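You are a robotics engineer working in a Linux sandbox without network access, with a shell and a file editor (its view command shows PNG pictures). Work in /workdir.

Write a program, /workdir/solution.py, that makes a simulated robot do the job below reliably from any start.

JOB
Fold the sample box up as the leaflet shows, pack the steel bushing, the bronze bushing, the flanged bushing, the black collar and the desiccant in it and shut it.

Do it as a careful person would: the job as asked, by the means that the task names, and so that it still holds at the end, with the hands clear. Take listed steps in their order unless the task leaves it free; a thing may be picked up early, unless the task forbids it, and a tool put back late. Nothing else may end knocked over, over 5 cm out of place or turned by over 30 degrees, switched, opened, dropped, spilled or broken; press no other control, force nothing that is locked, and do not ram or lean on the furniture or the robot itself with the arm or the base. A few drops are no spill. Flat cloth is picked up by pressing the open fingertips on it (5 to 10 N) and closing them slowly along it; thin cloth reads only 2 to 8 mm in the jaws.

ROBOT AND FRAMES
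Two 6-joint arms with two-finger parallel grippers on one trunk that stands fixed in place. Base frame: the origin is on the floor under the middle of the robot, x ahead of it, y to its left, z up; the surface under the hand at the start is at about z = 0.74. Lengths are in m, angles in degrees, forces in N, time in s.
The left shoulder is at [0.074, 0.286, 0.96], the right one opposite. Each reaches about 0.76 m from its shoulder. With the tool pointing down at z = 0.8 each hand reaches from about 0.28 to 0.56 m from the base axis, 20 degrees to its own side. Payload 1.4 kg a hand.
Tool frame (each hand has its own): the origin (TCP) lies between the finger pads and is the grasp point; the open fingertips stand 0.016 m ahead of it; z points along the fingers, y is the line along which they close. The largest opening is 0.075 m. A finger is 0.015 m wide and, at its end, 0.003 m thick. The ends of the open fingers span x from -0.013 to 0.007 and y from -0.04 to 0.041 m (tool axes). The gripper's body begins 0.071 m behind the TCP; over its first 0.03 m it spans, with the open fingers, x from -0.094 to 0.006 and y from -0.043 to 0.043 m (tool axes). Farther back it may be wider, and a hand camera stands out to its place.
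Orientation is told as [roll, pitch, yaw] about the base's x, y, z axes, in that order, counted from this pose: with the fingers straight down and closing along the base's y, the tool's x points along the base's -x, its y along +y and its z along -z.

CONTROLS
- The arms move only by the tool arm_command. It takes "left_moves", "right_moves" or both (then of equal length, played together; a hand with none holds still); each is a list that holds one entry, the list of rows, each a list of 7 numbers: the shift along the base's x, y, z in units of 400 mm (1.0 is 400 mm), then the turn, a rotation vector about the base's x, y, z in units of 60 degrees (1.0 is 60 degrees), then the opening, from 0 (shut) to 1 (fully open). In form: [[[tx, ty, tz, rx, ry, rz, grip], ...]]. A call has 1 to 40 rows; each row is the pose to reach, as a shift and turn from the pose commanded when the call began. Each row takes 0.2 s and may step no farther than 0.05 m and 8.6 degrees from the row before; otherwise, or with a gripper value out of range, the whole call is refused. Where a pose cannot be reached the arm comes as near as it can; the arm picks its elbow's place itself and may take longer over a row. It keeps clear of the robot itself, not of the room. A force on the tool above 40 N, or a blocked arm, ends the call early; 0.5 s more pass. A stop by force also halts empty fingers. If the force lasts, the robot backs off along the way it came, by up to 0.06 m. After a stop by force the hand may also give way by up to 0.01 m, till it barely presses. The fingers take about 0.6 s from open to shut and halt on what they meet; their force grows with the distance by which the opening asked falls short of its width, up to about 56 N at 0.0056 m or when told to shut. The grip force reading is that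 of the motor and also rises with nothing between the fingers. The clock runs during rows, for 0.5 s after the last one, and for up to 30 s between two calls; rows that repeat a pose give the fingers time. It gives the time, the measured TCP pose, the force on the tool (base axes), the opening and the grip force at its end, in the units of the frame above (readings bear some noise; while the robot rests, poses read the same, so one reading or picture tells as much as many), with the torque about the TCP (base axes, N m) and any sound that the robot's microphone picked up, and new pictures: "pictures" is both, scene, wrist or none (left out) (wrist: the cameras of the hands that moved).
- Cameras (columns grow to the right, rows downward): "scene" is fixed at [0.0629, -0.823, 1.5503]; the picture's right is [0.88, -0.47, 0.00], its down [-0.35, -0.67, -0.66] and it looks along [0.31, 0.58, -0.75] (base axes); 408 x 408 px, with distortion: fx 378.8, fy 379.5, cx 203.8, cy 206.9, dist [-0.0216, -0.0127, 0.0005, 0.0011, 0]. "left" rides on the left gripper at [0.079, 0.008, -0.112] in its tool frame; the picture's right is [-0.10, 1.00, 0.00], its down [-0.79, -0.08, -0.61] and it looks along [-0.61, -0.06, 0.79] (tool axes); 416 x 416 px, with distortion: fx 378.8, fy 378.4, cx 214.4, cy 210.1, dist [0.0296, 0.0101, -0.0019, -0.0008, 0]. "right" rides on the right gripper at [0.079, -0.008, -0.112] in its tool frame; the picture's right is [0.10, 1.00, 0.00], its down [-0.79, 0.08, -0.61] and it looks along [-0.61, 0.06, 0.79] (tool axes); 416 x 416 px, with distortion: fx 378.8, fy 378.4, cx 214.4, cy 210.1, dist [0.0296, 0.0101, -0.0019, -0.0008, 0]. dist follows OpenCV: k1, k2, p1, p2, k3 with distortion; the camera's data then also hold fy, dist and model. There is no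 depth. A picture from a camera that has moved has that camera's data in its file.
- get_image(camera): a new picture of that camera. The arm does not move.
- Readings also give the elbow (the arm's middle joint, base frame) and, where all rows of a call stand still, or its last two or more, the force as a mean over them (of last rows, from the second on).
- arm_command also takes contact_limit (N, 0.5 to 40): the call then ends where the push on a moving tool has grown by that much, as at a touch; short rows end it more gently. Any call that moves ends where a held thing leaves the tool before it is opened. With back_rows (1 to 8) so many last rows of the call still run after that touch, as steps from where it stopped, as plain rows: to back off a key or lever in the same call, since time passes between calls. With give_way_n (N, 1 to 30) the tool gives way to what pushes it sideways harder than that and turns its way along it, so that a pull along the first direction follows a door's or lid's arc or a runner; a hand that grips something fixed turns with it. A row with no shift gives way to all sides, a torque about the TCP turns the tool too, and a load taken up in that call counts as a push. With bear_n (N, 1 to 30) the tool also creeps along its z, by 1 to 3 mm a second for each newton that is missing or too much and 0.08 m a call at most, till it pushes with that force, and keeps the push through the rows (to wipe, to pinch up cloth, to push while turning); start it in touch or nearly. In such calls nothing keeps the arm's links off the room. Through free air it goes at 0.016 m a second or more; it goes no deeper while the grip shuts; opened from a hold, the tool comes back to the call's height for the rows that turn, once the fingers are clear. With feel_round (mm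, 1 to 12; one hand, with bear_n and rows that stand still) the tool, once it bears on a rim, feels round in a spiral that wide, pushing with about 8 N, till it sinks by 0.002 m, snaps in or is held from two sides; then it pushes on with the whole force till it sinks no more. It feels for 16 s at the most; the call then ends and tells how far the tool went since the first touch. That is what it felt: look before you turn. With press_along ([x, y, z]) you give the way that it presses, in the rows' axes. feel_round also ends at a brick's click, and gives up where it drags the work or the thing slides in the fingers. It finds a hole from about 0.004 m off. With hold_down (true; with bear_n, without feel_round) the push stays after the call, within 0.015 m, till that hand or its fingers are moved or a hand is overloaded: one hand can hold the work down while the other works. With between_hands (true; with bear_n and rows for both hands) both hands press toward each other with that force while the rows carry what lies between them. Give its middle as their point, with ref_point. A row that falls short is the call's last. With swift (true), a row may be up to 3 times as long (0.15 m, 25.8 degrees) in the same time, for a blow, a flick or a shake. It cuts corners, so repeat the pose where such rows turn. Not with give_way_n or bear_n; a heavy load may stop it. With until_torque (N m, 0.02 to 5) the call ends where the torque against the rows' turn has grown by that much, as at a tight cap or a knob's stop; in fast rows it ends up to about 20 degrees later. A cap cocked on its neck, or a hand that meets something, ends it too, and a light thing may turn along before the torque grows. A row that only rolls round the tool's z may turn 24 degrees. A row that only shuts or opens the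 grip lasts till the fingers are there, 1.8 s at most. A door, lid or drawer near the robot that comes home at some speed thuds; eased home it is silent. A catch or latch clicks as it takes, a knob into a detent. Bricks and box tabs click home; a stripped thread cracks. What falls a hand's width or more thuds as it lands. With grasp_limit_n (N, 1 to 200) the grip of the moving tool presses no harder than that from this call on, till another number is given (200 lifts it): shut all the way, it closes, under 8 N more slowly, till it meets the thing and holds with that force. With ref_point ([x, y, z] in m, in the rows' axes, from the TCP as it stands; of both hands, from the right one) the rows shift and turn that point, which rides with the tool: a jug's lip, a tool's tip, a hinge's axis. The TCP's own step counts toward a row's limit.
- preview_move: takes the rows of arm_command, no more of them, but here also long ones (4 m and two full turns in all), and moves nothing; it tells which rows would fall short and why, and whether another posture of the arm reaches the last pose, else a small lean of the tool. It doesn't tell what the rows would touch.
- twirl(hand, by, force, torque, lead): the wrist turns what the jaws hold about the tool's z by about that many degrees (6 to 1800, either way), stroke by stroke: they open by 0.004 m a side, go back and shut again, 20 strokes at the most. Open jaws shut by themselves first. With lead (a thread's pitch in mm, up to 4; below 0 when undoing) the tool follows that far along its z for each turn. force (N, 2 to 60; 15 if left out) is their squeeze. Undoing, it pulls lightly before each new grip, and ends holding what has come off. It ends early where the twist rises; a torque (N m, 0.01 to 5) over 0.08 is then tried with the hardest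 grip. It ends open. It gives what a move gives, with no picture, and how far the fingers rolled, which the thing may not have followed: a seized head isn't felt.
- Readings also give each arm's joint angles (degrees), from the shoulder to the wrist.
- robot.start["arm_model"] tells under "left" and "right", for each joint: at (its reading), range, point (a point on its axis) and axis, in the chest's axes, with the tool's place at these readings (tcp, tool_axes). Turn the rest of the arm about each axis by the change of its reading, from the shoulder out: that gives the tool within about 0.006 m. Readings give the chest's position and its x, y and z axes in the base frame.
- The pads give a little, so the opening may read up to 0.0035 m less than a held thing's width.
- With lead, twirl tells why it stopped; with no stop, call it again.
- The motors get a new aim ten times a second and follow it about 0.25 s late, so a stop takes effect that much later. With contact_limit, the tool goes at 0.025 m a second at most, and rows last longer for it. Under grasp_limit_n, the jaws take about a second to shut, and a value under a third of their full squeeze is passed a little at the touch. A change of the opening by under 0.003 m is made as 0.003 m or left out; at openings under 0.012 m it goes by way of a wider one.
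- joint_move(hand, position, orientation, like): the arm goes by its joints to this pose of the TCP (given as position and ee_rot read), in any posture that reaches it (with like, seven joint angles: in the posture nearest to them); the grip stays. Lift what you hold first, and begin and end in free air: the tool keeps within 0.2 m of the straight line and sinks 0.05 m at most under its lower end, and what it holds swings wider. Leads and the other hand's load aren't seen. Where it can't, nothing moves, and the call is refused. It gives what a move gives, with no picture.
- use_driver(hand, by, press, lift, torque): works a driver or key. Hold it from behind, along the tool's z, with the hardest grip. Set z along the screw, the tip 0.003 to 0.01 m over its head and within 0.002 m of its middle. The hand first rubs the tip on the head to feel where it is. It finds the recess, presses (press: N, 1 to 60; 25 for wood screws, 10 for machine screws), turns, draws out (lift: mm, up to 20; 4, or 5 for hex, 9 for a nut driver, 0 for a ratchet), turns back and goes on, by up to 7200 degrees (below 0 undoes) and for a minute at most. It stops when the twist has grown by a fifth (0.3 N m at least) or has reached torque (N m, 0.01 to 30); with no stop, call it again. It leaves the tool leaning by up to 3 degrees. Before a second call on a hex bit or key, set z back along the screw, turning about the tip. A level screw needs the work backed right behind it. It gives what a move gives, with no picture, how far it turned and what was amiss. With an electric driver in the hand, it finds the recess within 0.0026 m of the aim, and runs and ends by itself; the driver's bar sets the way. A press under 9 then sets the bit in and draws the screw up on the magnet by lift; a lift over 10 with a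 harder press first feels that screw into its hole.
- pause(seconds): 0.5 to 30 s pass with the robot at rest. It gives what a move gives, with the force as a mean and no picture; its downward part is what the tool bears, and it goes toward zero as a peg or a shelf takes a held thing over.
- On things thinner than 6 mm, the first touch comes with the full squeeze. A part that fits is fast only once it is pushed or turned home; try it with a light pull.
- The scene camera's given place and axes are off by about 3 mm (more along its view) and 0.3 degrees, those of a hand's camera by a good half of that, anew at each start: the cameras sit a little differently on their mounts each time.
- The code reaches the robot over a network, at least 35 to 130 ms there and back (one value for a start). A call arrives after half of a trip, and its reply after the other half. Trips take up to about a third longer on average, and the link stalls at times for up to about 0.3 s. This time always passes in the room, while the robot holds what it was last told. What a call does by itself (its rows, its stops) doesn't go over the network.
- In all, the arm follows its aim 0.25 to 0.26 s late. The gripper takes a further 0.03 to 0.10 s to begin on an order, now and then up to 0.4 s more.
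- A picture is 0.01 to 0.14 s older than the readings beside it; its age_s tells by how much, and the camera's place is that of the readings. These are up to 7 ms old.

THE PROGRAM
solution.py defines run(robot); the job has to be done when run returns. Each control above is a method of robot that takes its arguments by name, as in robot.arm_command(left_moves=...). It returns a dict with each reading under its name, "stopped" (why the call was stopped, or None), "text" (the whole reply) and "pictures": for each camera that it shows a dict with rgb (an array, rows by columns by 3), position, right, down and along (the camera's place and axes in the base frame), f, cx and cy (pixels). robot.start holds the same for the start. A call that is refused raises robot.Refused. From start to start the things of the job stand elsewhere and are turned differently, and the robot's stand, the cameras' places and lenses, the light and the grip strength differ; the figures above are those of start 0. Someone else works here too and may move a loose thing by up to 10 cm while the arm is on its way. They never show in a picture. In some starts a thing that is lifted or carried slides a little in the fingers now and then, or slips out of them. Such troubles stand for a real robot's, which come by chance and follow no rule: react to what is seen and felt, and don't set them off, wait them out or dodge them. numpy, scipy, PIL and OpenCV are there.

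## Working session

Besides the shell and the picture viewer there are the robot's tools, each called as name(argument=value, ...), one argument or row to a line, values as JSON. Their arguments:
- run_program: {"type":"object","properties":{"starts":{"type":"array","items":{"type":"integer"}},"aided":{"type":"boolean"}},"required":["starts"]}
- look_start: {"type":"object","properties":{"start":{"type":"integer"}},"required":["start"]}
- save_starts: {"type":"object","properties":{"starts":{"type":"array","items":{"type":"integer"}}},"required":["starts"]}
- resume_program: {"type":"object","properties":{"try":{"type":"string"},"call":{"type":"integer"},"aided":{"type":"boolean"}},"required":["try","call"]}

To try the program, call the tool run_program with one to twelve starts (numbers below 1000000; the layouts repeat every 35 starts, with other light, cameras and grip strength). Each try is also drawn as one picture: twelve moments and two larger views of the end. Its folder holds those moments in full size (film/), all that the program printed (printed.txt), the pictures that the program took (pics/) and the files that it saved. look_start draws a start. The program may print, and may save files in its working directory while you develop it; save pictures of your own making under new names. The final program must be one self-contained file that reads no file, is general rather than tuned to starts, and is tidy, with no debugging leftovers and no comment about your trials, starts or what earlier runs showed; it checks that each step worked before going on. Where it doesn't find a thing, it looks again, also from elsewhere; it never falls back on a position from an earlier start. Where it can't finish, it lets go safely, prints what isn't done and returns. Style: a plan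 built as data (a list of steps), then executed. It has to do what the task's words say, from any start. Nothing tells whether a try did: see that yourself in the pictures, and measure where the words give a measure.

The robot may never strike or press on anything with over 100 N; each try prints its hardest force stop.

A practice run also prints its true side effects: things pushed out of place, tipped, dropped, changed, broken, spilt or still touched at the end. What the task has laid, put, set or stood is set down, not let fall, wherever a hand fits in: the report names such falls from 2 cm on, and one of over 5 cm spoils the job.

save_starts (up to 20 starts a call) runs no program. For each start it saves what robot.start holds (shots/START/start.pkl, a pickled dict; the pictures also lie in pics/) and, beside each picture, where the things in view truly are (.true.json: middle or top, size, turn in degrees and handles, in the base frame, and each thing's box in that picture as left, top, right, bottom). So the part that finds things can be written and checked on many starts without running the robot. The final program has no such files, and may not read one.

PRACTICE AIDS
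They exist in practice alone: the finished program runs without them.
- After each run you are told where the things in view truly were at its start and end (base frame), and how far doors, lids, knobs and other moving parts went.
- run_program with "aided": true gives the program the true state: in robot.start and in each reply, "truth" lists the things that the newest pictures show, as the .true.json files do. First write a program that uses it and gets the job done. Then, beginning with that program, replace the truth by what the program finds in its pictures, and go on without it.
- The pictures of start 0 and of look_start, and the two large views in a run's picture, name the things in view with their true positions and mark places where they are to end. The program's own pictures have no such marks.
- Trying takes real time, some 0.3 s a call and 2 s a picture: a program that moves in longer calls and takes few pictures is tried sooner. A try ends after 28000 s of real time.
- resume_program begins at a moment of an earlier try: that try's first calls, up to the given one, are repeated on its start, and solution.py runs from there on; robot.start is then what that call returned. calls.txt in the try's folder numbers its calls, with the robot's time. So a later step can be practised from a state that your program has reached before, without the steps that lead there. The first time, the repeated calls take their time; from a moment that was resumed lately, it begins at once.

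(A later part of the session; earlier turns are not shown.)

```bash
cd /workdir && cat p0_head.py p1_arm.py
```

```text
import numpy as np
import cv2
from scipy.spatial.transform import Rotation as Rot

X, Y, Z = np.eye(3)
MM = 0.001
TABLE = 0.74
DOWN = np.diag([-1., 1, -1])
TIP = np.array([0, 0, 0.016])
OPEN = 75.


class Trouble(Exception):
    """A step cannot go on."""


class Stopped(Trouble):
    """The robot ended a move early."""


def cos(deg): return np.cos(np.radians(deg))
def sin(deg): return np.sin(np.radians(deg))
def unit(v): return np.asarray(v, float) / np.linalg.norm(v)
def angle_of(x, y): return np.degrees(np.arctan2(y, x))
def rotvec(R): return Rot.from_matrix(R).as_rotvec()
def from_rpy(rpy): return Rot.from_euler('xyz', rpy, degrees=True).as_matrix() @ DOWN
def to_rpy(R): return Rot.from_matrix(R @ DOWN).as_euler('xyz', degrees=True)


def about(a, rad):
    """Rotation about the unit axis a."""
    K = np.array([[0, -a[2], a[1]], [a[2], 0, -a[0]], [-a[1], a[0], 0]])
    return np.eye(3) + np.sin(rad) * K + (1 - np.cos(rad)) * K @ K


def turn(axis, deg): return about(unit(axis), np.radians(deg))


# ---------------------------------------------------------------- arms

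LAG = np.radians([0.3, 1.4, 0.9, 1.0, 0.9, 0.85])      # friction keeps a joint this far behind its aim
PLAY = np.radians([0.27, 0.06, 0, 0.2, 0.15, 0.3])     # backlash between motor and link
STIFF = np.array([80, 80, 80, 10, 10, 10.])            # N m per radian
MAX_LEAD = 0.09                                        # m; an aim much farther ahead counts as a blocked arm
HULL = MM * np.array([(x, y, z) for x in (-94, 6) for y in (-43, 43) for z in (-87, -117)]
                     + [(x, y, z) for x in (70, 115) for y in (-25, 25) for z in (-110, -160)])


class Arm:
    """Kinematics of one arm. Poses are those of the point between the fingertips."""
    JOINTS = [0, 1, 3, 4, 5, 6]

    def __init__(self, start, hand):
        model, chest = start['arm_model'][hand], np.array(start['chest position'])
        pick = lambda key: np.array(model[key])[self.JOINTS]
        self.hand = hand
        self.zero, self.range = np.radians(pick('at')), np.radians(pick('range'))
        self.points = pick('point') + chest
        self.axes = np.array([unit(a) for a in pick('axis')])
        self.tcp = np.array(model['tcp']) + chest
        self.tool = Rot.from_matrix(np.array(model['tool_axes']).T).as_matrix()
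        self.offset = np.zeros(6)
        self.q, self.side = self.zero.copy(), np.zeros(6)
        self.read(start)
        self.grip = self.width
        self.forget(self.q)

    def forget(self, aim):
        self.aim, self.goal, self.push, self.push_at, self.moment = aim.copy(), None, np.zeros(3), 0., np.zeros(3)

    def chain(self, q):
        """TCP, tool axes, and each joint's point and axis."""
        R, t, points, axes = np.eye(3), np.zeros(3), [], []
        for p, a, d in zip(self.points, self.axes, q - self.zero):
            points.append(R @ p + t)
            axes.append(R @ a)
            Q = about(a, d)
            t, R = t + R @ (p - Q @ p), R @ Q
        return R @ self.tcp + t, R @ self.tool, np.array(points), np.array(axes)

    def solve(self, tcp, R, q):
        """Joint angles near q for a TCP pose, and what is left of the error."""
        for _ in range(40):
            p, Q, points, axes = self.chain(q)
            e = np.r_[tcp - p, 0.2 * rotvec(R @ Q.T)]
            if np.linalg.norm(e) < 1e-5:
                break
            J = np.vstack([np.cross(axes, p - points).T, 0.2 * axes.T])
            d = np.linalg.solve(J.T @ J + 1e-5 * np.eye(6), J.T @ e)
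            q = np.clip(q + d * min(1, 0.4 / np.abs(d).max()), *self.range.T)
        return q, np.linalg.norm(e)

    def read(self, reply):
        get = lambda key: reply[f'{self.hand}_{key}']
        q = self.solve(np.array(get('position')), from_rpy(get('ee_rot')),
                       np.radians(np.array(get('joint angles'))[self.JOINTS]))[0]
        self.side = np.clip(self.side + (q - self.q) / np.radians(0.3), -1, 1)
        self.q, self.width, self.force = q, get('grip_width') / MM, np.array(get('contact_force'))

    def bias(self, q):
        """True minus read joint angles: the offsets and the wrist's sag under its own weight."""
        p, R, P, A = self.chain(q)
        moment = np.cross(6.9 * (p + R @ [-0.04, 0, -0.10] - P[3]) + 3.9 * (P[5] - P[3]) + 2.2 * (P[4] - P[3]), -Z)
        return self.offset + np.radians(1.0) * (A[3] @ moment) * np.eye(6)[3]

    def true_q(self):
        return self.q + self.bias(self.q) - PLAY * self.side

    def pose(self):
        p, R = self.chain(self.true_q())[:2]
        return p + R @ TIP, R

    def seed(self, p):
        """An elbow-up posture facing p."""
        d = p - self.points[0]
        return np.radians([angle_of(*d[:2]) * self.axes[0][2], 50, 70, 60, 90, 0])

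    def reach(self, poses):
        """How many of the poses the arm can pass through, clear of its limits, its mount and the table."""
        q = self.seed(poses[0]['p'])
        for n, w in enumerate(poses):
            q, miss = self.solve(w['p'] - w['R'] @ TIP, w['R'], q)
            read = q - self.offset
            margin = np.minimum(read - self.range[:, 0], self.range[:, 1] - read).min()
            wrist = np.linalg.norm((self.chain(q)[2][3] - self.points[0])[:2])
            low = (w['p'] + HULL @ w['R'].T)[:, 2].min()
            if miss > MM or margin < np.radians(4) or q[2] < np.radians(12) or wrist < 0.215 or low < TABLE + 0.008:
                return n
        return len(poses)

    def plan(self, way, step, twist):
        """Joint aims for way points. The aims lead by the friction lag and by the give that yields the push asked for."""
        p, R = self.goal or self.pose()
        grip, push, at, moment = self.grip, self.push, self.push_at, self.moment
        q = self.solve(p - R @ TIP, R, self.true_q())[0]
        read, side, rows = q - self.bias(q), self.side.copy(), []
        for w in way:
            p1, R1, grip1 = np.array(w.get('p', p), float), w.get('R', R), w.get('grip', grip)
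            push1, at1, moment1 = np.array(w.get('push', push), float), w.get('at', at), np.array(w.get('moment', moment), float)
            d = rotvec(R1 @ R.T)
            n = int(np.ceil(max(w.get('rows', 1), np.linalg.norm(p1 - p) / step, np.degrees(np.linalg.norm(d)) / twist)))
            for f in np.arange(1, n + 1) / n:
                pk, Rk = p + (p1 - p) * f, Rot.from_rotvec(d * f).as_matrix() @ R
                q, miss = self.solve(pk - Rk @ TIP, Rk, q)
                if miss > 2 * MM:
                    raise Trouble(f'the {self.hand} arm does not reach {pk.round(3)}')
                last, read = read, q - self.bias(q)
                side = np.clip(side + (read - last) / np.radians(0.1), -1, 1)
                points, axes = self.chain(q)[2:]
                torque = np.cross(axes, pk + Rk[:, 1] * (at + (at1 - at) * f) * MM - points) @ (push + (push1 - push) * f)
                give = (torque + axes @ (moment + (moment1 - moment) * f)) / STIFF
                give /= max(1, np.linalg.norm(give @ np.cross(axes, pk - Rk @ TIP - points)) / MAX_LEAD)
                rows.append((read + (LAG + PLAY) * side + give, grip + (grip1 - grip) * f if w.get('ramp') else grip1))
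            p, R, grip, push, at, moment = p1, R1, grip1, push1, at1, moment1
        self.goal, self.push, self.push_at, self.moment, self.wanted = (p, R), push, at, moment, read
        return rows

    def trim(self):
        """An aim that takes out what is left between the wanted and the read joint angles."""
        e, lead = self.wanted + PLAY * self.side - self.q, self.aim - self.q
        nudge = np.where(lead * e > 0, self.aim + e, self.q + e + LAG * np.sign(e))
        return [(np.where(np.abs(e) > np.radians(0.12), nudge, self.q + 0.5 * lead), self.grip)]


class Hand:
    """Moves one arm of the robot through way points: dicts of p, R, grip (mm), push (N), at (mm along the jaws), rows."""

    def __init__(self, job, name):
        self.job, self.robot, self.name = job, job.robot, name
        self.arm = Arm(job.robot.start, name)

    def send(self, rows, **options):
        arm, fine, q0 = self.arm, [], self.arm.aim
        for q, grip in rows:
            q = np.clip(q, arm.range[:, 0] + 0.01, arm.range[:, 1] - 0.01)
            (p0, R0), (p1, R1) = arm.chain(q0)[:2], arm.chain(q)[:2]
            n = int(max(np.linalg.norm(p1 - p0) / 0.045, np.degrees(np.linalg.norm(rotvec(R1 @ R0.T))) / 8)) + 1
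            fine += [(q0 + (q - q0) * k / n, grip) for k in range(1, n + 1)]
            q0 = q
        for i in range(0, len(fine), 40):
            p0, R0 = arm.chain(arm.aim)[:2]
            moves = []
            for q, grip in fine[i:i + 40]:
                p, R = arm.chain(q)[:2]
                moves.append([*((p - p0) / 0.4).tolist(), *(np.degrees(rotvec(R @ R0.T)) / 60).tolist(),
                              float(np.clip(grip / OPEN, 0, 1))])
            arm.aim, arm.grip = q, grip
            reply = self.job.take(self.robot.arm_command(**{self.name + '_moves': [moves]}, **options))
            cut = reply['stopped'] or next((reply[k] for k in reply if 'reach' in k), None)
            if cut:
                arm.forget(arm.q)
                if reply['stopped']:
                    for other in self.job.hands.values():
                        other.resume()
                raise Stopped(cut)

    def resume(self):
        """A stop makes both hands let off; one that was bearing on something takes that up again."""
        arm = self.arm
        arm.aim = arm.q.copy()
        if arm.push.any():
            print('resume', self.name, arm.force.round())
            self.move(dict(rows=3))

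    def move(self, *way, settle=0, step=0.03, twist=6, **options):
        self.send(self.arm.plan(way, step, twist), **options)
        for _ in range(settle):
            self.send(self.arm.trim())

    def persist(self, *way, **options):
        """A move in which the card may slide off the fingers without ending it."""
        for _ in range(3):
            try:
                return self.move(*way, **options)
            except Stopped as stop:
                if 'held thing' not in str(stop):
                    raise

    def anchor(self):
        """Makes the commanded pose known again, by a small absolute move."""
        arm = self.arm
        p, R = arm.chain(arm.q)[:2]
        p = p + 5 * MM * Z
        self.job.take(self.robot.joint_move(hand=self.name, position=p.tolist(), orientation=to_rpy(R).tolist()))
        arm.forget(arm.solve(p, R, arm.q)[0])

    def travel(self, w, height=0.085, settle=0):
        """Goes to a way point by the joints, with the fingertips at least so high on the way."""
        arm = self.arm
        p, R = arm.goal or arm.pose()
        if p[2] < TABLE + height - 0.003:
            self.move(dict(p=[p[0], p[1], TABLE + height], push=[0, 0, 0]))
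        over = np.array([*w['p'][:2], max(w['p'][2], TABLE + height)])
        q0, (q1, miss) = arm.true_q(), arm.solve(over - w['R'] @ TIP, w['R'], arm.seed(over))
        if miss > 2 * MM:
            raise Trouble(f'the {self.name} arm does not reach {over.round(3)}')
        way = []
        for f in np.linspace(0, 1, int(np.abs(q1 - q0).max() / 0.25) + 2)[1:]:
            p, R = arm.chain(q0 + (q1 - q0) * f)[:2]
            p = p + R @ TIP
            way.append(dict(p=[p[0], p[1], max(p[2], TABLE + height)], R=R, grip=w.get('grip', arm.grip)))
        self.move(*way, w, step=0.04, twist=7.5, settle=settle)

    def jaws(self, width, force=None):
        """Opens or shuts the fingers where the hand stands, till they rest."""
        options = dict(grasp_limit_n=force) if force else {}
        for _ in range(4):
            before = self.arm.width
            self.send([(self.arm.aim, width)], **options)
            if abs(self.arm.width - before) < 1.5 or abs(self.arm.width - width) < 3.5:
                break

    def wait(self, seconds):
        self.job.take(self.robot.pause(seconds=seconds))
```

```bash
cd /workdir && cat p2_box.py dev.py p4_job.py
```

```text
# ---------------------------------------------------------------- the box

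CARD = 3.


def whole(half):
    return half + [(-x, y) for x, y in half[::-1]]


# name: parent, a point of the hinge, the way out from it, outline; in mm on the flat blank, +y toward the front wall
PANELS = {
    'base': (None, None, None, whole([(96.5, -81.6), (96.5, 81.6)])),
    'front': ('base', (0, 81.6), (0, 1), whole([(96.5, 81.6), (96.5, 128.6)])),
    'top': ('front', (0, 128.6), (0, 1), whole([(94, 128.6), (94, 135.4)])),
    'inner': ('top', (0, 135.4), (0, 1),
              whole([(94, 135.4), (91.5, 181.5), (71, 181.5), (68, 185), (38, 185), (35, 181.5)])),
    'back': ('base', (0, -81.6), (0, -1), whole([(96.5, -128.8), (96.5, -81.6)])),
    'lid': ('back', (0, -128.8), (0, -1), whole([(91.9, -281.5), (91.9, -128.8)])),
    'flap': ('lid', (0, -281.5), (0, -1), whole([(75, -320), (88, -281.5)])),
}
for _side, _s in (('near', -1), ('far', 1)):
    for _name, _parent, _hinge, _out, _outline in (
            ('side', 'base', (96.5, 0), (1, 0), [(96.5, -78.2), (143.8, -78.2), (143.8, 78.2), (96.5, 78.2)]),
            ('front ear', _side + ' side', (120.5, 78.2), (0, 1), [(99, 78.2), (142, 78.2), (142, 118), (131, 136.5), (99, 136.5)]),
            ('back ear', _side + ' side', (120.5, -78.2), (0, -1), [(99, -131.5), (131, -131.5), (142, -114), (142, -78.2), (99, -78.2)]),
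            ('wing', 'lid', (91.9, -219), (1, 0), [(91.9, -275), (130, -259), (130, -179), (122, -161), (110, -146), (91.9, -134)])):
        PANELS[f'{_side} {_name}'] = (_parent, (_s * _hinge[0], _hinge[1]), (_s * _out[0], _out[1]),
                                      [(_s * x, y) for x, y in _outline[::_s]])
HINGES = [name for name in PANELS if name != 'base']


class Box:
    """Where the box lies and how far each hinge is folded (degrees)."""

    def __init__(self):
        self.origin, self.yaw = np.array([0, 0, TABLE]), 0.
        self.angle = dict.fromkeys(HINGES, 0.)

    @property
    def R(self):
        return turn(Z, self.yaw)

    def at(self, *p):
        """A point given in mm in the box's axes."""
        return self.origin + self.R @ np.ravel(p) * MM

    def frames(self, **angles):
        """For each panel, the turn and shift that take points of the flat blank (m) to the room."""
        out = {'base': (self.R, self.origin)}
        for name in HINGES:
            parent, hinge, way, _ = PANELS[name]
            R, t = out[parent]
            h = np.array([*hinge, CARD / 2]) * MM
            Q = turn(np.cross([*way, 0], Z), angles.get(name.replace(' ', '_'), self.angle[name]))
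            out[name] = (R @ Q, t + R @ (h - Q @ h))
        return out


np.set_printoptions(precision=1,suppress=True,linewidth=200)
TN={'right side':'near side','left side':'far side','right front ear':'near front ear','left front ear':'far front ear','right back ear':'near back ear','left back ear':'far back ear','front wall':'front','wall top':'top','inner wall':'inner','back wall':'back','lid':'lid','right lid wing':'near wing','left lid wing':'far wing','lid flap':'flap'}
SHORT={'near side':'ns','far side':'fs','near front ear':'nfe','far front ear':'ffe','near back ear':'nbe','far back ear':'fbe','front':'fr','top':'top','inner':'in','back':'bk','lid':'lid','near wing':'nw','far wing':'fw','flap':'fl'}
CAL={18:{'left':[0.1,0.59,-1.28,1.05,0.35,1.37],'right':[-1.06,0.85,-1.47,2.03,-0.98,2.88]},12:{'left':[-0.85,1.38,-1.34,1.77,-0.36,-0.48],'right':[0.73,0.64,-0.98,1.36,3.39,0.41]}}
def truth_into(box,things):
    d={x['name']:x for x in things or []}; seen=[]
    for k,v in TN.items():
        if 'sample box '+k in d: box.angle[v]=d['sample box '+k]['now']; seen.append(v)
    if 'sample box' not in d: return seen
    box.tilt=d['sample box']['tilt']; A=[[0,0]];B=[d['sample box']['centre'][:2]]
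    for k,v in {'back wall':[0,-.0816],'front wall':[0,.0816],'right side':[-.0965,0],'left side':[.0965,0]}.items():
        if 'sample box '+k in d: A.append(v);B.append(d['sample box '+k]['pivot'][:2])
    A=np.array(A)@[1,1j];B=np.array(B)@[1,1j]
    r=np.sum((B-B.mean())*np.conj(A-A.mean())) if len(A)>2 else np.exp(1j*np.radians(d['sample box']['yaw']-180))
    r/=abs(r); t=B.mean()-r*A.mean(); box.origin=np.array([t.real,t.imag,TABLE]); box.yaw=np.degrees(np.angle(r))
    return seen
def state(box,names=None):
    return '|%.0f %.0f %.1f %d| '%(*box.origin[:2]*1000,box.yaw,getattr(box,'tilt',0))+' '.join('%s=%.0f'%(SHORT[k],box.angle[k]) for k in (names or HINGES) if names or abs(box.angle[k])>1.5)
MODEL18={'left': {'at': [5.15, 19.1, 0.0, 88.44, 72.14, 90.6, 4.79], 'range': [[-148.0, 173.0], [-88.0, 118.0], [0.0, 0.0], [2.0, 175.0], [-88.0, 88.0], [2.0, 178.0], [-118.0, 118.0]], 'point': [[0.06, 0.3, -0.0409], [0.0799, 0.2982, 0.0], [0.0799, 0.2982, 0.0], [0.1659, 0.2904, 0.2495], [0.4166, 0.2678, 0.2328], [0.4564, 0.2643, 0.1591], [0.4173, 0.2682, 0.1235]], 'axis': [[0.0, 0.0, -1.0], [0.0898, 0.996, 0.0], [0.0, 0.0, 0.0], [0.0898, 0.996, 0.0], [0.0898, 0.996, 0.0], [0.996, -0.0898, 0.0056], [-0.0065, -0.0099, 0.9999]], 'slides': [False, False, False, False, False, False, False], 'tcp': [0.3741, 0.2697, -0.0077], 'tool_axes': [[-1.0, 0.0063, -0.0065], [0.0063, 0.9999, 0.0099], [0.0065, 0.0099, -0.9999]]}, 'right': {'at': [49.08, 26.02, 0.0, 78.51, 74.96, 89.89, 48.35], 'range': [[-148.0, 173.0], [-88.0, 118.0], [0.0, 0.0], [2.0, 175.0], [-88.0, 88.0], [2.0, 178.0], [-118.0, 118.0]], 'point': [[0.06, -0.3, -0.0409], [0.0731, -0.2849, 0.0], [0.0731, -0.2849, 0.0], [0.1489, -0.1974, 0.2372], [0.3141, -0.0068, 0.2339], [0.3404, 0.0236, 0.1602], [0.3147, -0.006, 0.1246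]], 'axis': [[0.0, 0.0, 1.0], [-0.7557, 0.6549, 0.0], [0.0, 0.0, 0.0], [-0.7557, 0.6549, 0.0], [-0.7557, 0.6549, 0.0], [-0.6549, -0.7556, -0.009], [0.0044, 0.0081, -1.0]], 'slides': [False, False, False, False, False, False, False], 'tcp': [0.2713, -0.0055, -0.0066], 'tool_axes': [[-0.9999, -0.0128, -0.0045], [-0.0128, 0.9999, 0.0081], [0.0044, 0.0081, -1.0]]}}
def tips(c):
    a=c.hand.arm; p,R=a.pose(); o=c.box.at(c.hinge); B=c.box.R; out=B@c.out
    f=lambda s:((p+R[:,1]*s*c.camera*a.width/2000-o)@out*1000,(p+R[:,1]*s*c.camera*a.width/2000-o)[2]*1000)
    return 'th%.1f w%.1f g%.0f f1(%.1f %.1f) f2(%.1f %.1f) roll%.1f box%.0f'%(c.angle,a.width,c.job.last['right_grasp_force'],*f(1),*f(-1),np.degrees(np.arcsin(R[:,2]@out)),(o-c.origin)@out*1000)

class Job:
    def __init__(self, robot, cal=18, **known):
        self.robot = robot
        if 'arm_model' not in robot.start: robot.start['arm_model']=MODEL18
        self.hands = {h: Hand(self, h) for h in ('left', 'right')}
        self.left, self.right = self.hands.values()
        self.box = Box()
        for k,v in SHORT.items(): self.box.angle[k]=known.get(v,0.)
        self.take(robot.start)
        for h in self.hands.values():
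            h.arm.offset = np.radians(CAL[cal][h.name])
            h.anchor()

    def take(self, reply):
        self.last = reply
        for hand in self.hands.values():
            hand.arm.read(reply)
        self.seen = truth_into(self.box, reply.get('truth'))
        for k in reply:
            if 'sound' in k or 'heard' in k: print('!!', k, reply[k])
        return reply

    def look(self, cam='wrist'):
        self.right.send([(self.right.arm.aim, self.right.arm.grip)], pictures=cam)

    def show(self, tag, *names):
        a = self.right.arm
        print(tag, 't%.0f w%.1f' % (self.last['time_s'], a.width), 'F%d,%d,%d' % tuple(a.force), state(self.box, names))


def drag(job, x, y):
    hand, box = job.right, job.box
    for _ in range(5):
        shift, spin = np.array([x, y, TABLE]) - box.origin, -box.yaw
        if abs(shift[0]) < 0.006 and abs(shift[1]) < 0.012 and abs(spin) < 3:
            return
        spot = np.array([-20, -50, CARD])
        p0, p1 = box.at(spot), np.array([x, y, TABLE]) + spot * MM
        p1 = p0 + 1.12 * (p1 - p0)
        R0, R1 = box.R @ DOWN, turn(Z, box.yaw + 1.15 * spin) @ DOWN
        hand.travel(dict(p=p0 + 0.008 * Z, R=R0, grip=OPEN), height=0.05, settle=1)
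        hand.move(dict(p=p0), dict(push=-12 * Z, at=0, rows=2), dict(push=-12 * Z + 6 * unit(p1 - p0)), dict(p=p1, R=R1), step=0.012, twist=3)
        hand.move(dict(push=[0, 0, 0]), dict(p=p1 + 0.07 * Z))
        job.look()
        job.show('drag')


class Crease:
    """Folds up a panel that lies on the table. x runs outward from the hinge, z up, in mm; roll leans the hand inward."""

    def __init__(self, job, names, hinge, out, length):
        self.job, self.hand, self.box = job, job.right, job.box
        self.names, self.length = names, length
        self.hinge, self.out = np.array([*hinge, 0.]), np.array([*out, 0.])
        self.along = np.cross(self.out, Z)
        self.camera, self.pitch, self.shift = 1, 0, np.zeros(3)

    @property
    def angle(self):
        return sum(self.box.angle[n] for n in self.names)

    def fix(self):
        self.origin, self.axes = self.box.at(self.hinge), self.box.R

    def free(self, x, z, roll):
        """The middle between the fingertips at x, z."""
        down = self.out * sin(roll) - Z * cos(roll)
        side = self.along * self.camera
        R = self.axes @ np.array([side, np.cross(down, side), down]).T @ turn(Y, self.pitch)
        return dict(p=self.origin + self.axes @ (self.out * x + Z * (z + 5.5 * abs(sin(self.pitch)))) * MM, R=R, push=[0, 0, 0])

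    def planted(self, inset, roll, width, press, up=0):
        """The inner fingertip presses on the card, inset from the hinge."""
        w = self.free(-inset + width / 2 * cos(roll), CARD + up + width / 2 * sin(roll), roll)
        return dict(w, push=-press * Z, at=self.camera * width / 2)

    def choose(self, poses, pitches):
        best = []
        for self.pitch in pitches:
            for self.camera in (1, -1):
                best.append((self.hand.arm.reach(poses()), -len(best), self.pitch, self.camera))
        n, _, self.pitch, self.camera = max(best)
        return n

    def span(self, angle, inset, roll):
        """The opening at which the outer finger touches the panel's edge."""
        return (self.length * cos(angle) + inset) * cos(roll) + (self.length * sin(angle) - CARD) * sin(roll)

    def prise(self, press=20, squeeze=11, inset=None, angles=(14, 17, 20, 22)):
        hand, L, start = self.hand, self.length, self.angle
        self.fix()
        roll0 = -3
        inset = inset or 68 - self.span(start, 0, roll0)

        def lifted(angle):
            edge = np.array([inset + L * cos(angle), L * sin(angle) - CARD - L * sin(start)])
            w = self.planted(inset, angle_of(*edge), np.linalg.norm(edge), press)
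            return dict(w, push=w['push'] - self.axes @ self.out * press * 0.15)

        if self.choose(lambda: [self.planted(inset, 0, OPEN, 0, 70), lifted(start), lifted(30)], (0, 8, -8, 16, -16)) < 3:
            raise Trouble('no reach')
        wide = self.span(start, inset, roll0) + 7
        hand.travel(dict(self.planted(inset, roll0, wide, 0, 15), grip=wide), settle=2)
        hand.move(dict(self.planted(inset, roll0, wide, 0, 2), rows=3), dict(push=-press * Z, at=self.camera * wide / 4, rows=3))
        hand.move(dict(p=self.planted(inset, roll0, self.span(start, inset, roll0), 0)['p'], grip=L - 5, rows=3),
                  dict(rows=2), grasp_limit_n=squeeze)
        log = '%.0f' % hand.arm.width
        for a in angles:
            hand.move(dict(lifted(start + a), rows=4), dict(rows=12), pictures="wrist")
            log += ' %.0f/%.0f' % (self.angle, hand.arm.width)
        hand.move(dict(self.planted(inset, 8, OPEN, press), grip=OPEN, ramp=True, rows=5), dict(push=[0, 0, 0], rows=2),
                  self.planted(inset, 0, OPEN, 0, 70))
        self.job.look()
        self.job.show('prise c%d p%d %s' % (self.camera, self.pitch, log), *self.names)

    def bend(self, roll, hold=10, squeeze=40, then=None, sink=None):
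        hand, L, start = self.hand, self.length, self.angle
        self.fix()
        bite = min(L * 0.45, L * sin(start))
        deep = bite > 12
        radius = L - bite - 2
        top = 90 if deep else 50
        gap = lambda a: min(L, max(0, (bite + CARD * cos(a)) * cos(a) / sin(a)) + CARD * sin(a))
        rise = lambda a: dict(self.free(L * cos(a) - gap(a) / 2, L * sin(a) - bite + 1.5, 0 if a > 30 else -2), push=-(7 if a < 45 else 3) * Z, at=0)
        lean = lambda a: self.free(-radius * sin(a), radius * cos(a), a)
        rolls = np.arange(3, roll + 1, 3) if deep else []
        width = min(OPEN, gap(start) + 24)
        first = dict(rise(start), push=[0, 0, 0])
        n = self.choose(lambda: [dict(rise(start), p=rise(start)['p'] * [1, 1, 0] + (TABLE + 0.085) * Z), rise(start), rise(90)] + [lean(a) for a in rolls], (0, 8, -8, 16, -16)) - 3
        if n < min(8, len(rolls)):
            raise Trouble('no reach')
        first = dict(rise(start), push=[0, 0, 0])
        hand.travel(dict(first, p=first['p'] + (bite + 10) * MM * Z, grip=width), settle=1)
        hand.move(dict(first, rows=3), settle=1)
        hand.move(dict(rise(start), rows=2), dict(grip=0, rows=5), grasp_limit_n=squeeze)
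        log = '%.0f/%.0f' % (self.angle, hand.arm.width)
        for a in np.linspace(start, top, 5)[1:]:
            hand.move(dict(rise(a), rows=3))
            log += ' %.0f/%.0f' % (self.angle, hand.arm.width)
        if deep and then:
            print(log); return then(bite)
        if deep:
            hand.move(*[lean(a) for a in rolls[:n]])
        if deep and sink:
            r = rolls[n - 1]
            log += ' lean %.0f' % self.angle
            def sunk(a, press):
                w = bite * sin(a - 90 - r) + CARD
                return dict(self.free(radius * cos(a) - (w - CARD) / 2 * cos(r), radius * sin(a) + 1.5 - (w - CARD) / 2 * sin(r), r), push=-press * Z, at=0)
            hand.move(dict(sunk(90 + r, 4), rows=2), grasp_limit_n=6)
            for a, press in ((sink - 10, 7), (sink, 10)):
                hand.move(dict(sunk(a, press), rows=4), pictures='both'); log += ' %.0f/%.0f' % (self.angle, hand.arm.width)
        hand.wait(hold)
        log += ' top %.0f' % self.angle
        if deep:
            hand.move(*[lean(a) for a in rolls[:n][::-2]], lean(-5 if roll else -25))
        hand.move(dict(grip=50, push=[0, 0, 0], rows=3), self.free(10 if roll else 28, 80, 0))
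        self.job.look()
        self.job.show('bend %d c%d p%d %s' % (3 * n, self.camera, self.pitch, log), *self.names)

    def fold(self, roll=54, hold=10):
        for _ in range(5):
            if self.angle > 60:
                break
            if self.length * sin(self.angle) < 3.5:
                self.prise()
            else:
                self.bend(roll, hold)


def guard(f):
    def run(robot):
        try: f(robot)
        except Trouble as e: print('ERR', str(e)[:300])
    return run

def fold_ear(job, side, end, goal=140, hold=10, press=5):
    """Pinches an ear and turns it in, while bearing on the base's other corner so that the blank cannot spin."""
    hand, box, name = job.right, job.box, f'{side} {end} ear'
    sx, sy = (-1 if side == 'near' else 1), (1 if end == 'front' else -1)
    start, corner = box.angle[name], box.at(sx * 96.5, -sy * 81.6, 0)
    def pose(a, up=0, press=0, lean=88):
        R, t = box.frames(**{name.replace(' ', '_'): a, side + '_side': lean})[name]
        cam = unit(R @ Y * [1, 1, 0]) * sx * sy
        p = R @ np.array([sx * 122, sy * (78.2 + (30 if sx < 0 else 40)), 1.5]) * MM + t + up * MM * Z
        return dict(p=p, R=np.array([cam, np.cross(-Z, cam), -Z]).T, push=-press * Z, at=0, moment=np.cross(corner - p, -press * Z))
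    way = [pose(a, 0, press) for a in np.arange(start, goal + 1, 5)]
    way = way[:hand.arm.reach(way)]
    lean = box.angle[side + ' side']
    hand.travel(dict(pose(start, 35, 0, lean), grip=40), settle=1)
    hand.move(pose(start, 0, 0, lean), settle=1)
    hand.jaws(0, 56)
    hand.move(dict(way[0], rows=4))
    log = ''
    for i in range(0, len(way), 6):
        hand.move(*way[i:i + 6], pictures='both'); log += ' %.0f/%.0f/%.0f' % (box.angle[name], box.angle[side + ' side'], box.yaw)
    hand.wait(hold); top = box.angle[name]
    hand.move(*way[:-12:-1])
    hand.move(dict(push=[0, 0, 0], moment=[0, 0, 0], rows=3), dict(grip=24, rows=4), dict(p=hand.arm.goal[0] + 0.06 * Z)); job.look('both'); job.show('ear %d%s top %.0f' % (len(way), log, top), name, side + ' side')

def shift_box(job, x, y, yaw=0, slack=(0.012, 0.025, 4)):
    hand, box = job.right, job.box
    if abs(box.origin[0] - x) < slack[0] and abs(box.origin[1] - y) < slack[1] and abs(box.yaw - yaw) < slack[2]:
        return
    wall = Crease(job, ['far side'], (96.5, 0), (1, 0), 47.3)
    def poses():
        wall.fix()
        here = [wall.free(26 * cos(wall.angle), z, 0) for z in (62, 26)]
        wall.axes = turn(Z, yaw)
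        wall.origin = np.array([x, y, TABLE]) + wall.axes @ wall.hinge * MM
        return here + [wall.free(0, z, 0) for z in (27, 80)]
    wall.choose(poses, (0, 10, -10))
    over, down, there, up = poses()
    hand.travel(dict(over, grip=36), settle=1)
    hand.move(down)
    hand.jaws(0, 25)
    hand.move(there, step=0.015, twist=3, settle=1)
    hand.jaws(30)
    hand.move(up)
    job.look(); job.show('shift')

def on_inner(box, front, top, inner, bite=21, x=-18):
    R, t = box.frames(front=front, top=top, inner=inner)['inner']
    down, cam = -(R @ Y), -(R @ X)
    return dict(p=R @ np.array([x, 181.5 - bite, 1.5]) * MM + t, R=np.array([cam, np.cross(down, cam), down]).T, push=[0, 0, 0])


F=('front','top','inner')
def straddle(job, roll_max, press=20, squeeze=8, hold=10):
    hand, box = job.right, job.box
    c = Crease(job, ['front'], (-12, 81.6), (0, 1), 55.3); c.fix(); L = c.length; start = c.angle
    R, t = box.frames()['inner']
    end = (R @ np.array([0, 181.5, 0]) * MM + t - c.origin) @ box.R[:, 1] / MM
    corner = L * cos(start)
    inset = min(69 - corner, 30)
    up = L * sin(start)
    roll0 = -3 if start < 5 else -1.5
    def lifted(a):
        e = np.array([inset + L * cos(a), L * sin(a)])
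        roll = angle_of(*e) - np.degrees(np.arcsin(up / np.linalg.norm(e))) + roll0
        w = c.planted(inset, roll, np.sqrt(e @ e - up ** 2), press)
        return dict(w, push=w['push'] - c.axes @ c.out * press * 0.15, roll=roll, a=a)
    c.camera = -1 if (c.free(0, 0, 0)['R'][0, 0] > 0) else 1
    way = [lifted(a) for a in np.arange(start, 112, 4)]
    way = [w for w in way if w['roll'] < roll_max]
    n = hand.arm.reach(way); print('inset %.0f end %.0f n %d/%d' % (inset, end, n, len(way))); way = way[:n]
    over = min(inset, 70 - end)
    hand.travel(dict(c.planted(over, 0, OPEN, 0, 85), grip=OPEN), height=0.095, settle=1)
    hand.move(c.planted(over, 0, OPEN, 0, 35), c.planted(inset, roll0, OPEN, 0, 10), settle=1)
    hand.move(dict(c.planted(inset, roll0, OPEN, 0, 2), rows=3), dict(push=-press * Z, at=c.camera * OPEN / 4, rows=3))
    hand.move(dict(p=c.planted(inset, roll0, inset + corner, 0)['p'], grip=0, rows=3), dict(rows=4), grasp_limit_n=squeeze)

    for i in range(0, n, 6):
        hand.move(*[dict(w, rows=3) for w in way[i:i + 6]], pictures='wrist')
    hand.wait(hold); job.look('both')
    back = [w for w in way if w['a'] > max(start, 0.64 * (way[-1]['a'] - 10)) + 3][::-1]
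    if back: hand.move(*back[::2], back[-1])
    hand.move(dict(push=[0, 0, 0], rows=2), dict(p=hand.arm.goal[0] + 0.003 * Z, grip=OPEN, rows=4), c.planted(inset, 0, OPEN, 0, 100))
    job.look('both'); job.show('up')


def erect(job, side):
    hand, box = job.right, job.box
    s = -1 if side == 'near' else 1
    wall = Crease(job, [side + ' side'], (96.5 * s, 0), (s, 0), 47.3); wall.fix()
    poses = lambda: [wall.free(30 * cos(wall.angle), z, 0) for z in (62, 30)] + [wall.free(-2, 30, 3)]
    wall.choose(poses, (0, 10, -10))
    over, down, lean = poses()
    hand.travel(dict(over, grip=36), settle=1)
    hand.move(down); hand.jaws(0, 20); hand.move(lean); hand.move(down); hand.jaws(30); hand.move(over)
    job.look(); job.show('erect', side + ' side')
```

```bash
cd /workdir && cat e_lock.py e_pack.py; tail -40 e1.py
```

```text
E4=F+('near side','far side')
def hold_base(job, lean=30, press=18):
    hand, box = job.right, job.box
    w = dict(p=box.at(-18, -55, CARD + 2), R=box.R @ turn(X, lean) @ DOWN, grip=0)
    hand.travel(dict(w, p=w['p'] - 0.07 * w['R'][:, 2]))
    hand.move(dict(w, p=w['p'] + 0.008 * Z), settle=1)
    hand.move(w, dict(push=-press * Z, at=0, rows=3))

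class Front:
    def __init__(self, job, x=-30, pitch=28):
        self.job, self.hand, self.box, self.x, self.pitch = job, job.left, job.box, x, pitch
        self.origin, self.axes = self.box.origin.copy(), self.box.R

    def span(self, t2, roll, w, force=(0, 0), **k):
        m = np.array(t2) - w / 2 * np.array([cos(roll), sin(roll)])
        pitch = np.interp(roll, [-50, 0], [12, self.pitch])
        R = self.axes @ turn(X, roll) @ turn(Y, -pitch) @ DOWN
        return dict(dict(p=self.origin + self.axes @ [self.x, *m] * MM - R[:, 2] * 5.5 * sin(pitch) * MM, R=R, grip=w, ramp=True, push=self.axes @ [0, *force]), **k)

    def outside(self, panel, y, front, off=0, force=0, roll=-55):
        R, t = self.box.frames(front=front)[panel]
        spot = self.axes.T @ (R @ [0, y * MM, -off * MM] + t - self.origin) / MM
        return self.span(spot[1:], roll, 72, force * (self.axes.T @ R[:, 2])[1:])

    def rep(self, tag):
        a=self.hand.arm; p,R=a.pose(); f=lambda v:(self.axes.T@(v-self.origin)/MM).round().astype(int)[1:]
        print(tag,f(a.goal[0]),f(p),'w%.0f'%a.width,a.force.round().astype(int),state(self.box,E4))

    def approach(self, w):
        self.hand.travel(dict(w, p=w['p'] - w['R'][:, 2] * 0.06), height=0.12, settle=1)
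        self.hand.move(w, settle=1, pictures='both'); self.rep('at')

    def lift(self, goal=55):
        hand, box = self.hand, self.box
        f0, top, fold = box.angle['front'], box.angle['top'], box.angle['top'] + box.angle['inner']
        def held(front, slope, width=0, force=0, up=0):
            R, t = box.frames(front=front, top=top, inner=slope - front - top)['inner']
            spot = self.axes.T @ (R @ [0, 158 * MM, CARD / 2 * MM] + t - self.origin) / MM
            return self.span(spot[1:] + [0, up], slope - 90, 0, force * np.array([-sin(front), cos(front)]), grip=width, ramp=False)
        R, t = box.frames()['inner']
        edge = (self.axes.T @ (R @ [0, 181.5 * MM, 0] + t - self.origin) / MM)[1:]
        first = self.span(edge - [9, 19], 0, 0, grip=46)
        hand.travel(dict(first, p=first['p'] + 0.035 * Z), height=0.11, settle=1)
        hand.move(first, settle=1, pictures='both'); self.rep('at')
        hand.persist(dict(held(f0, 90), rows=8), dict(rows=4), pictures='both', grasp_limit_n=40); self.rep('pinched')
        way = [held(f, max(90, f + 45), 0, min(3.5, (f - f0) / 4)) for f in np.arange(f0, goal + 1, 5)]
        hand.persist(*way, pictures='both'); hand.wait(8); self.rep('top')
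        hand.persist(held(40, 85), held(26, 76), pictures='both'); self.rep('back')
        hand.jaws(30)
        hand.move(held(26, 76, 30, 0, 45), pictures='both'); self.rep('free')

    def lock(self):
        hand, f0, span = self.hand, self.box.angle['front'], self.span
        arc = lambda f, force, off=0: self.outside('front', 81.6 + np.interp(f, [30, 88], [38, 36]), f, off, force, -55)
        self.approach(arc(f0, 0, 6))
        force = 4
        hand.persist(*[arc(f, force * (f - f0) / (88 - f0)) for f in np.linspace(f0, 88, 9)], pictures='both'); self.rep('pushed')
        for t2, roll, w, force, G in (((84.5, 37), -55, 42, (-4, 0), 15), ((84.5, 36), -25, 38, (-2, -1.2), 15), ((84, 36), 0, 36, (-0.5, -2.5), 15), ((83.5, 26), 0, 32, (0, -6), 15), ((83, 24), 0, 0, (0, -6), 15),
                ((83, 24), 0, 0, (0, -6), 40)):
            hand.persist(span(t2, roll, max(w, 9), force, rows=8, grip=w), dict(rows=5), pictures='both', grasp_limit_n=G); self.rep('z%d r%d G%d' % (t2[1], roll, G))
        right, box = self.job.right, self.box
        right.persist(dict(push=[0, 0, 0], rows=2))
        w = dict(p=box.at(76, 76, 55), R=box.R @ turn(X, 10) @ turn(Z, 90) @ DOWN, grip=0)
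        right.travel(dict(w, p=w['p'] + 0.015 * Z), height=0.085, settle=1)
        hand.persist(dict(rows=3), grasp_limit_n=8, pictures='both'); self.rep('light')
        right.move(w, settle=1, pictures='both')
        def rr(tag):
            print((self.axes.T @ (right.arm.pose()[0] - self.origin) / MM).round(), right.arm.force.round(), 'g%.0f' % self.job.last['left_grasp_force'], end=' '); self.rep(tag)
        right.persist(dict(p=box.at(76, 76, 51), push=-18 * Z, at=0, rows=6), dict(rows=5), pictures='both'); rr('F18')
        for w, G, F in ((13, 30, 18), (0, 30, 18), (13, 30, 18), (13, 30, 24), (0, 12, 24), (13, 12, 24), (13, 12, 28)):
            if abs(right.arm.push[2] + F) > 1: right.persist(dict(push=-F * Z, rows=4), dict(rows=3))
            hand.persist(dict(grip=w, push=[0, 0, 0], rows=8), grasp_limit_n=G, pictures='both'); rr('w%d G%d F%d' % (w, G, F))
        right.persist(dict(push=[0, 0, 0], rows=3), dict(p=box.at(76, 70, 80)), pictures='both'); rr('off')
        right.move(dict(p=box.at(40, -80, 110)), pictures='both')
        hand.jaws(40)
        hand.move(dict(p=hand.arm.goal[0] - hand.arm.goal[1][:, 2] * 0.06), pictures='both'); rr('gone')
        return
        right.persist(dict(push=[0, 0, 0], rows=3), dict(p=box.at(55, 60, 90)), dict(p=box.at(0, -80, 110)), pictures='both'); self.rep('off')
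        hand.persist(dict(push=[0, 0, 0], moment=[0, 0, 0], rows=2)); hand.jaws(40); hand.move(dict(p=hand.arm.goal[0] - hand.arm.goal[1][:, 2] * 0.09), pictures='both'); self.job.show('up')

    def spot(self, s, off, **angles):
        R, t = self.box.frames(**angles)['inner']
        return (self.axes.T @ (R @ [0, (135.4 + s) * MM, -off * MM] + t - self.origin) / MM)[1:], (self.axes.T @ R[:, 2])[1:]

    def roll_over(self, s1=17, P=170):
        hand, span = self.hand, self.span
        top0, in0 = self.box.angle['top'], self.box.angle['inner']
        edge = self.spot(46, 0, front=0, top=top0, inner=in0)[0]
        first = span([edge[0] + 10, 2.5], -42, 0)
        hand.travel(dict(first, p=first['p'] + 0.02 * Z), height=0.11, settle=1)
        hand.move(first, settle=1, pictures='both'); self.rep('at')
        hand.move(span([edge[0] - 9, 2.5], -42, 0, rows=5), pictures='both'); self.rep('under')
        def lifted(f):
            give = min(1, f / 10)
            s = np.interp(f, [0, 15, 30, 50], [36, 31, 24, s1])
            t, n = self.spot(s, np.interp(f, [0, 15, 30], [7, 5, 2]), front=f, top=top0 + 4 * give, inner=in0 + 7 * give)
            return span(t, -42, 0, n * give * P / (54 + s), rows=2)
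        for fs in ((5, 10, 15, 20, 25, 30), (35, 40, 45, 50, 55, 60), (66, 72, 78, 84, 90)):
            hand.persist(*[lifted(f) for f in fs], pictures='both'); self.rep('f%d' % fs[-1])
        t2 = np.array([84.5, 33])
        def folded(fold):
            top = min(90, fold - 25)
            t1, n = self.spot(np.interp(fold, [115, 160], [s1, 24]), 1, front=90, top=top, inner=fold - top)
            force = n * P / (s1 + 6)
            if fold < 80:
                roll, w = -42, np.interp(fold, [30, 60], [0, 36])
            else:
                roll, w = angle_of(*(t2 - t1)), np.linalg.norm(t2 - t1)
                force = force - [max(0, P + force[0] * (t1[1] - 1.5) + force[1] * (81.6 - t1[0])) / 32, 0]
            return span(t1 + w * np.array([cos(roll), sin(roll)]), roll, w, force, rows=3)
        for folds in ((35, 45, 55), (65, 75, 85), (95, 105, 115), (125, 135, 145)):
            hand.persist(*[folded(f) for f in folds], pictures='both', grasp_limit_n=20); self.rep('fold%d' % folds[-1])
        for t2, roll, w, force, G in (((83.5, 26), 0, 24, (-1, -6), 20), ((83, 22), 0, 0, (0, -6), 20), ((83, 22), 0, 0, (0, -6), 35)):
            hand.persist(span(t2, roll, max(w, 10), force, rows=8, grip=w), dict(rows=5), pictures='both', grasp_limit_n=G); self.rep('z%d r%d G%d' % (t2[1], roll, G))
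        hand.persist(dict(push=[0, 0, 0], rows=2)); hand.jaws(40); hand.move(dict(p=hand.arm.goal[0] - hand.arm.goal[1][:, 2] * 0.09), pictures='both'); self.job.show('up')

PARTS = {'steel bushing': (44, 20), 'bronze bushing': (38, 21), 'flanged bushing': (48, 21), 'black collar': (47, 17), 'desiccant': (38, 20)}
SLOTS = [(52, 27), (0, 27), (-52, 27), (27, -30), (-27, -30)]
PARK = {'left': np.array([0.27, 0.33, 0.95]), 'right': np.array([0.30, -0.40, 0.95])}


def hand_points(width):
    """Points on the surface of a hand, in tool axes from between the fingertips."""
    points = [(x, s * (width / 2 + t), -h) for h in (0, 8, 16, 24, 34, 44, 54, 66, 78) for s in (-1, 1)
              for x in np.linspace(6, -5.5 - 0.7 * h, 2 + h // 12) for t in (0, np.interp(h, [0, 22, 55, 80], [2.5, 5, 19, 25]))]
    points += [(x, y, z) for x in np.linspace(-94, 6, 9) for y in np.linspace(-43, 43, 8) for z in (-87, -117)]
    points += [(x, y, z) for x in (62, 76, 90, 105) for y in (-24, -8, 8, 24) for z in (-118, -138, -160)]
    return np.array(points) * MM


def clearance(job, w, width, skip=None):
    """How far (mm) a hand at this way point stays from the box and the parts."""
    points, gaps = w['p'] + hand_points(width) @ w['R'].T, [50.]
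    for name, (R, t) in job.box.frames().items():
        if name != 'base':
            outline, local = np.array(PANELS[name][3]), (points - t) @ R / MM
            gaps.append(np.linalg.norm(local - np.clip(local, [*outline.min(0), 0], [*outline.max(0), CARD]), axis=1).min())
    for name, xy in job.parts.items():
        if name != skip:
            d, h = PARTS[name]
            out = np.linalg.norm(points[:, :2] - xy, axis=1) / MM - d / 2
            gaps.append(np.hypot(np.maximum(out, 0), np.maximum((points[:, 2] - TABLE) / MM - h - CARD, 0)).min())
    return min(gaps)


def grasp(job, hand, name, xy, tilt, spare, floor=0, headings=None):
    """The best way for a hand, tilted so far, to stand round a part at xy; None if there is none."""
    radial, best = angle_of(*(xy - hand.arm.points[0][:2])), None
    for heading in headings or [radial + d for d in (0, 15, -15, 30, -30, 50, -50, 70, -70, 90, -90)]:
        R = turn(Z, heading) @ turn(Y, -tilt) @ DOWN
        low = 9 if name == 'flanged bushing' else 6
        p = np.array([*xy, TABLE + (floor + low + 5.5 * sin(tilt) + 4 * cos(tilt)) * MM]) + 4 * MM * R[:, 2]
        w = dict(p=p, R=R, push=[0, 0, 0])
        if hand.arm.reach([dict(w, p=p + (0.065 if floor else 0.035) * Z), w]) == 2:
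            room = clearance(job, w, PARTS[name][0] + spare, name)
            if room >= 10:
                return w
            if room > 3 and (best is None or room > best[0]):
                best = room, w


def park(hand):
    p = PARK[hand.name]
    if np.linalg.norm(hand.arm.pose()[0] - p) > 0.05:
        hand.travel(dict(p=p, R=DOWN), height=0.12)


def relay_spots(job, name):
    spots = [np.array([x, y]) for x in np.arange(0.36, 0.47, 0.025) for y in np.arange(-0.07, 0.07, 0.025)]
    room = lambda s: min([np.linalg.norm(s - xy) - 0.02 for n, xy in job.parts.items() if n != name] + [s[1] - job.box.at(0, 83, 0)[1]])
    return sorted((s for s in spots if room(s) > 0.05 and np.linalg.norm(s - [0.06, -0.3]) < 0.47), key=lambda s: -min(room(s), 0.11))


def plan_move(job, name, slot):
    xy, box = job.parts[name], job.box
    for tilt in (0, 10, 20):
        pick = grasp(job, job.right, name, xy, tilt, 24)
        place = pick and grasp(job, job.right, name, slot, tilt, 9, CARD, [box.yaw + d for d in (0, 15, -15)])
        if place:
            return job.right, pick, place, slot
    for tilt in (0, 10, 20, 30, 38, 44):
        for hand in (job.left, job.right):
            pick = grasp(job, hand, name, xy, tilt, 24)
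            for spot in relay_spots(job, name) if pick else []:
                place = grasp(job, hand, name, spot, tilt, 20)
                if place:
                    return hand, pick, place, spot
    raise Trouble(f'no way to take the {name}')


def pack(job, name, slot):
    for _ in range(4):
        hand, pick, place, goal = plan_move(job, name, slot)
        inside, d = goal is slot, PARTS[name][0]
        park(job.left if hand is job.right else job.right)
        hand.travel(dict(pick, p=pick['p'] + 0.03 * Z, grip=d + 24), settle=1)
        hand.move(dict(pick, rows=3), settle=1, pictures='wrist')
        hand.jaws(0, 35)
        w = hand.arm.width
        high = 0.068 if inside else 0.04
        hand.travel(dict(place, p=place['p'] * [1, 1, 0] + (TABLE + high + 0.008) * Z), height=high + 0.008, settle=1)
        F = hand.arm.force.round()
        hand.move(dict(place, p=place['p'] + 0.008 * Z), settle=1)
        hand.move(dict(place, push=-1.5 * Z, rows=3))
        hand.jaws(w + (8 if inside else 20))
        hand.move(dict(p=place['p'] + 0.07 * Z, push=[0, 0, 0]), pictures='both')
        now = [x['centre'] for x in job.last['truth'] if x['name'] == name]
        print(name[:5], hand.name, 'tilt%.0f w%.1f' % (np.degrees(np.arccos(-pick['R'][2, 2])), w), F, now and ((now[0][:2] - goal) / MM).round())
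        job.parts[name] = np.array(now[0][:2]) if now else goal
        if inside:
            return
                    return hand, pick, place, spot
    raise Trouble(f'no way to take the {name}')


def pack(job, name, slot):
    for _ in range(4):
        hand, pick, place, goal = plan_move(job, name, slot)
        inside, d = goal is slot, PARTS[name][0]
        park(job.left if hand is job.right else job.right)
        hand.travel(dict(pick, p=pick['p'] + 0.03 * Z, grip=d + 24), settle=1)
        hand.move(dict(pick, rows=3), settle=1, pictures='wrist')
        hand.jaws(0, 35)
        w = hand.arm.width
        high = 0.068 if inside else 0.04
        hand.travel(dict(place, p=place['p'] * [1, 1, 0] + (TABLE + high + 0.008) * Z), height=high + 0.008, settle=1)
        F = hand.arm.force.round()
        hand.move(dict(place, p=place['p'] + 0.008 * Z), settle=1)
        hand.move(dict(place, push=-1.5 * Z, rows=3))
        hand.jaws(w + (8 if inside else 20))
        hand.move(dict(p=place['p'] + 0.07 * Z, push=[0, 0, 0]), pictures='both')
        now = [x['centre'] for x in job.last['truth'] if x['name'] == name]
        print(name[:5], hand.name, 'tilt%.0f w%.1f' % (np.degrees(np.arccos(-pick['R'][2, 2])), w), F, now and ((now[0][:2] - goal) / MM).round())
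        job.parts[name] = np.array(now[0][:2]) if now else goal
        if inside:
            return

def run(robot):
    job=Job(robot,ns=89,fs=89,top=89,nfe=90,ffe=90,fr=89,nbe=82,fbe=80,nw=21,fw=4,**{'in':90}); box=job.box
    job.parts={'steel bushing':np.array([.452,.182]),'bronze bushing':np.array([.378,.263]),'flanged bushing':np.array([.555,.176]),'black collar':np.array([.534,.37]),'desiccant':np.array([.618,.286])}
    park(job.left); job.look('both'); job.show('start')
    A=(14,20,26,32,38,44)
    for c in (Crease(job,['near wing'],(-91.9,-219),(-1,0),38.1), Crease(job,['far wing'],(91.9,-219),(1,0),38.1), Crease(job,['flap'],(-20,-281.5),(0,-1),38.5)):
        for k in range(5):
            if c.angle>70: break
            if c.angle<8: c.prise(24,14,7,A)
            else: c.bend(48,sink=140)
    job.look('both'); job.show('wings')
    for name,slot in zip(('steel bushing','bronze bushing','flanged bushing','black collar','desiccant'),(2,0,3,4,1)):
        pack(job,name,box.at(*SLOTS[slot],0)[:2])
    park(job.left); job.look('both'); job.show('packed')
```

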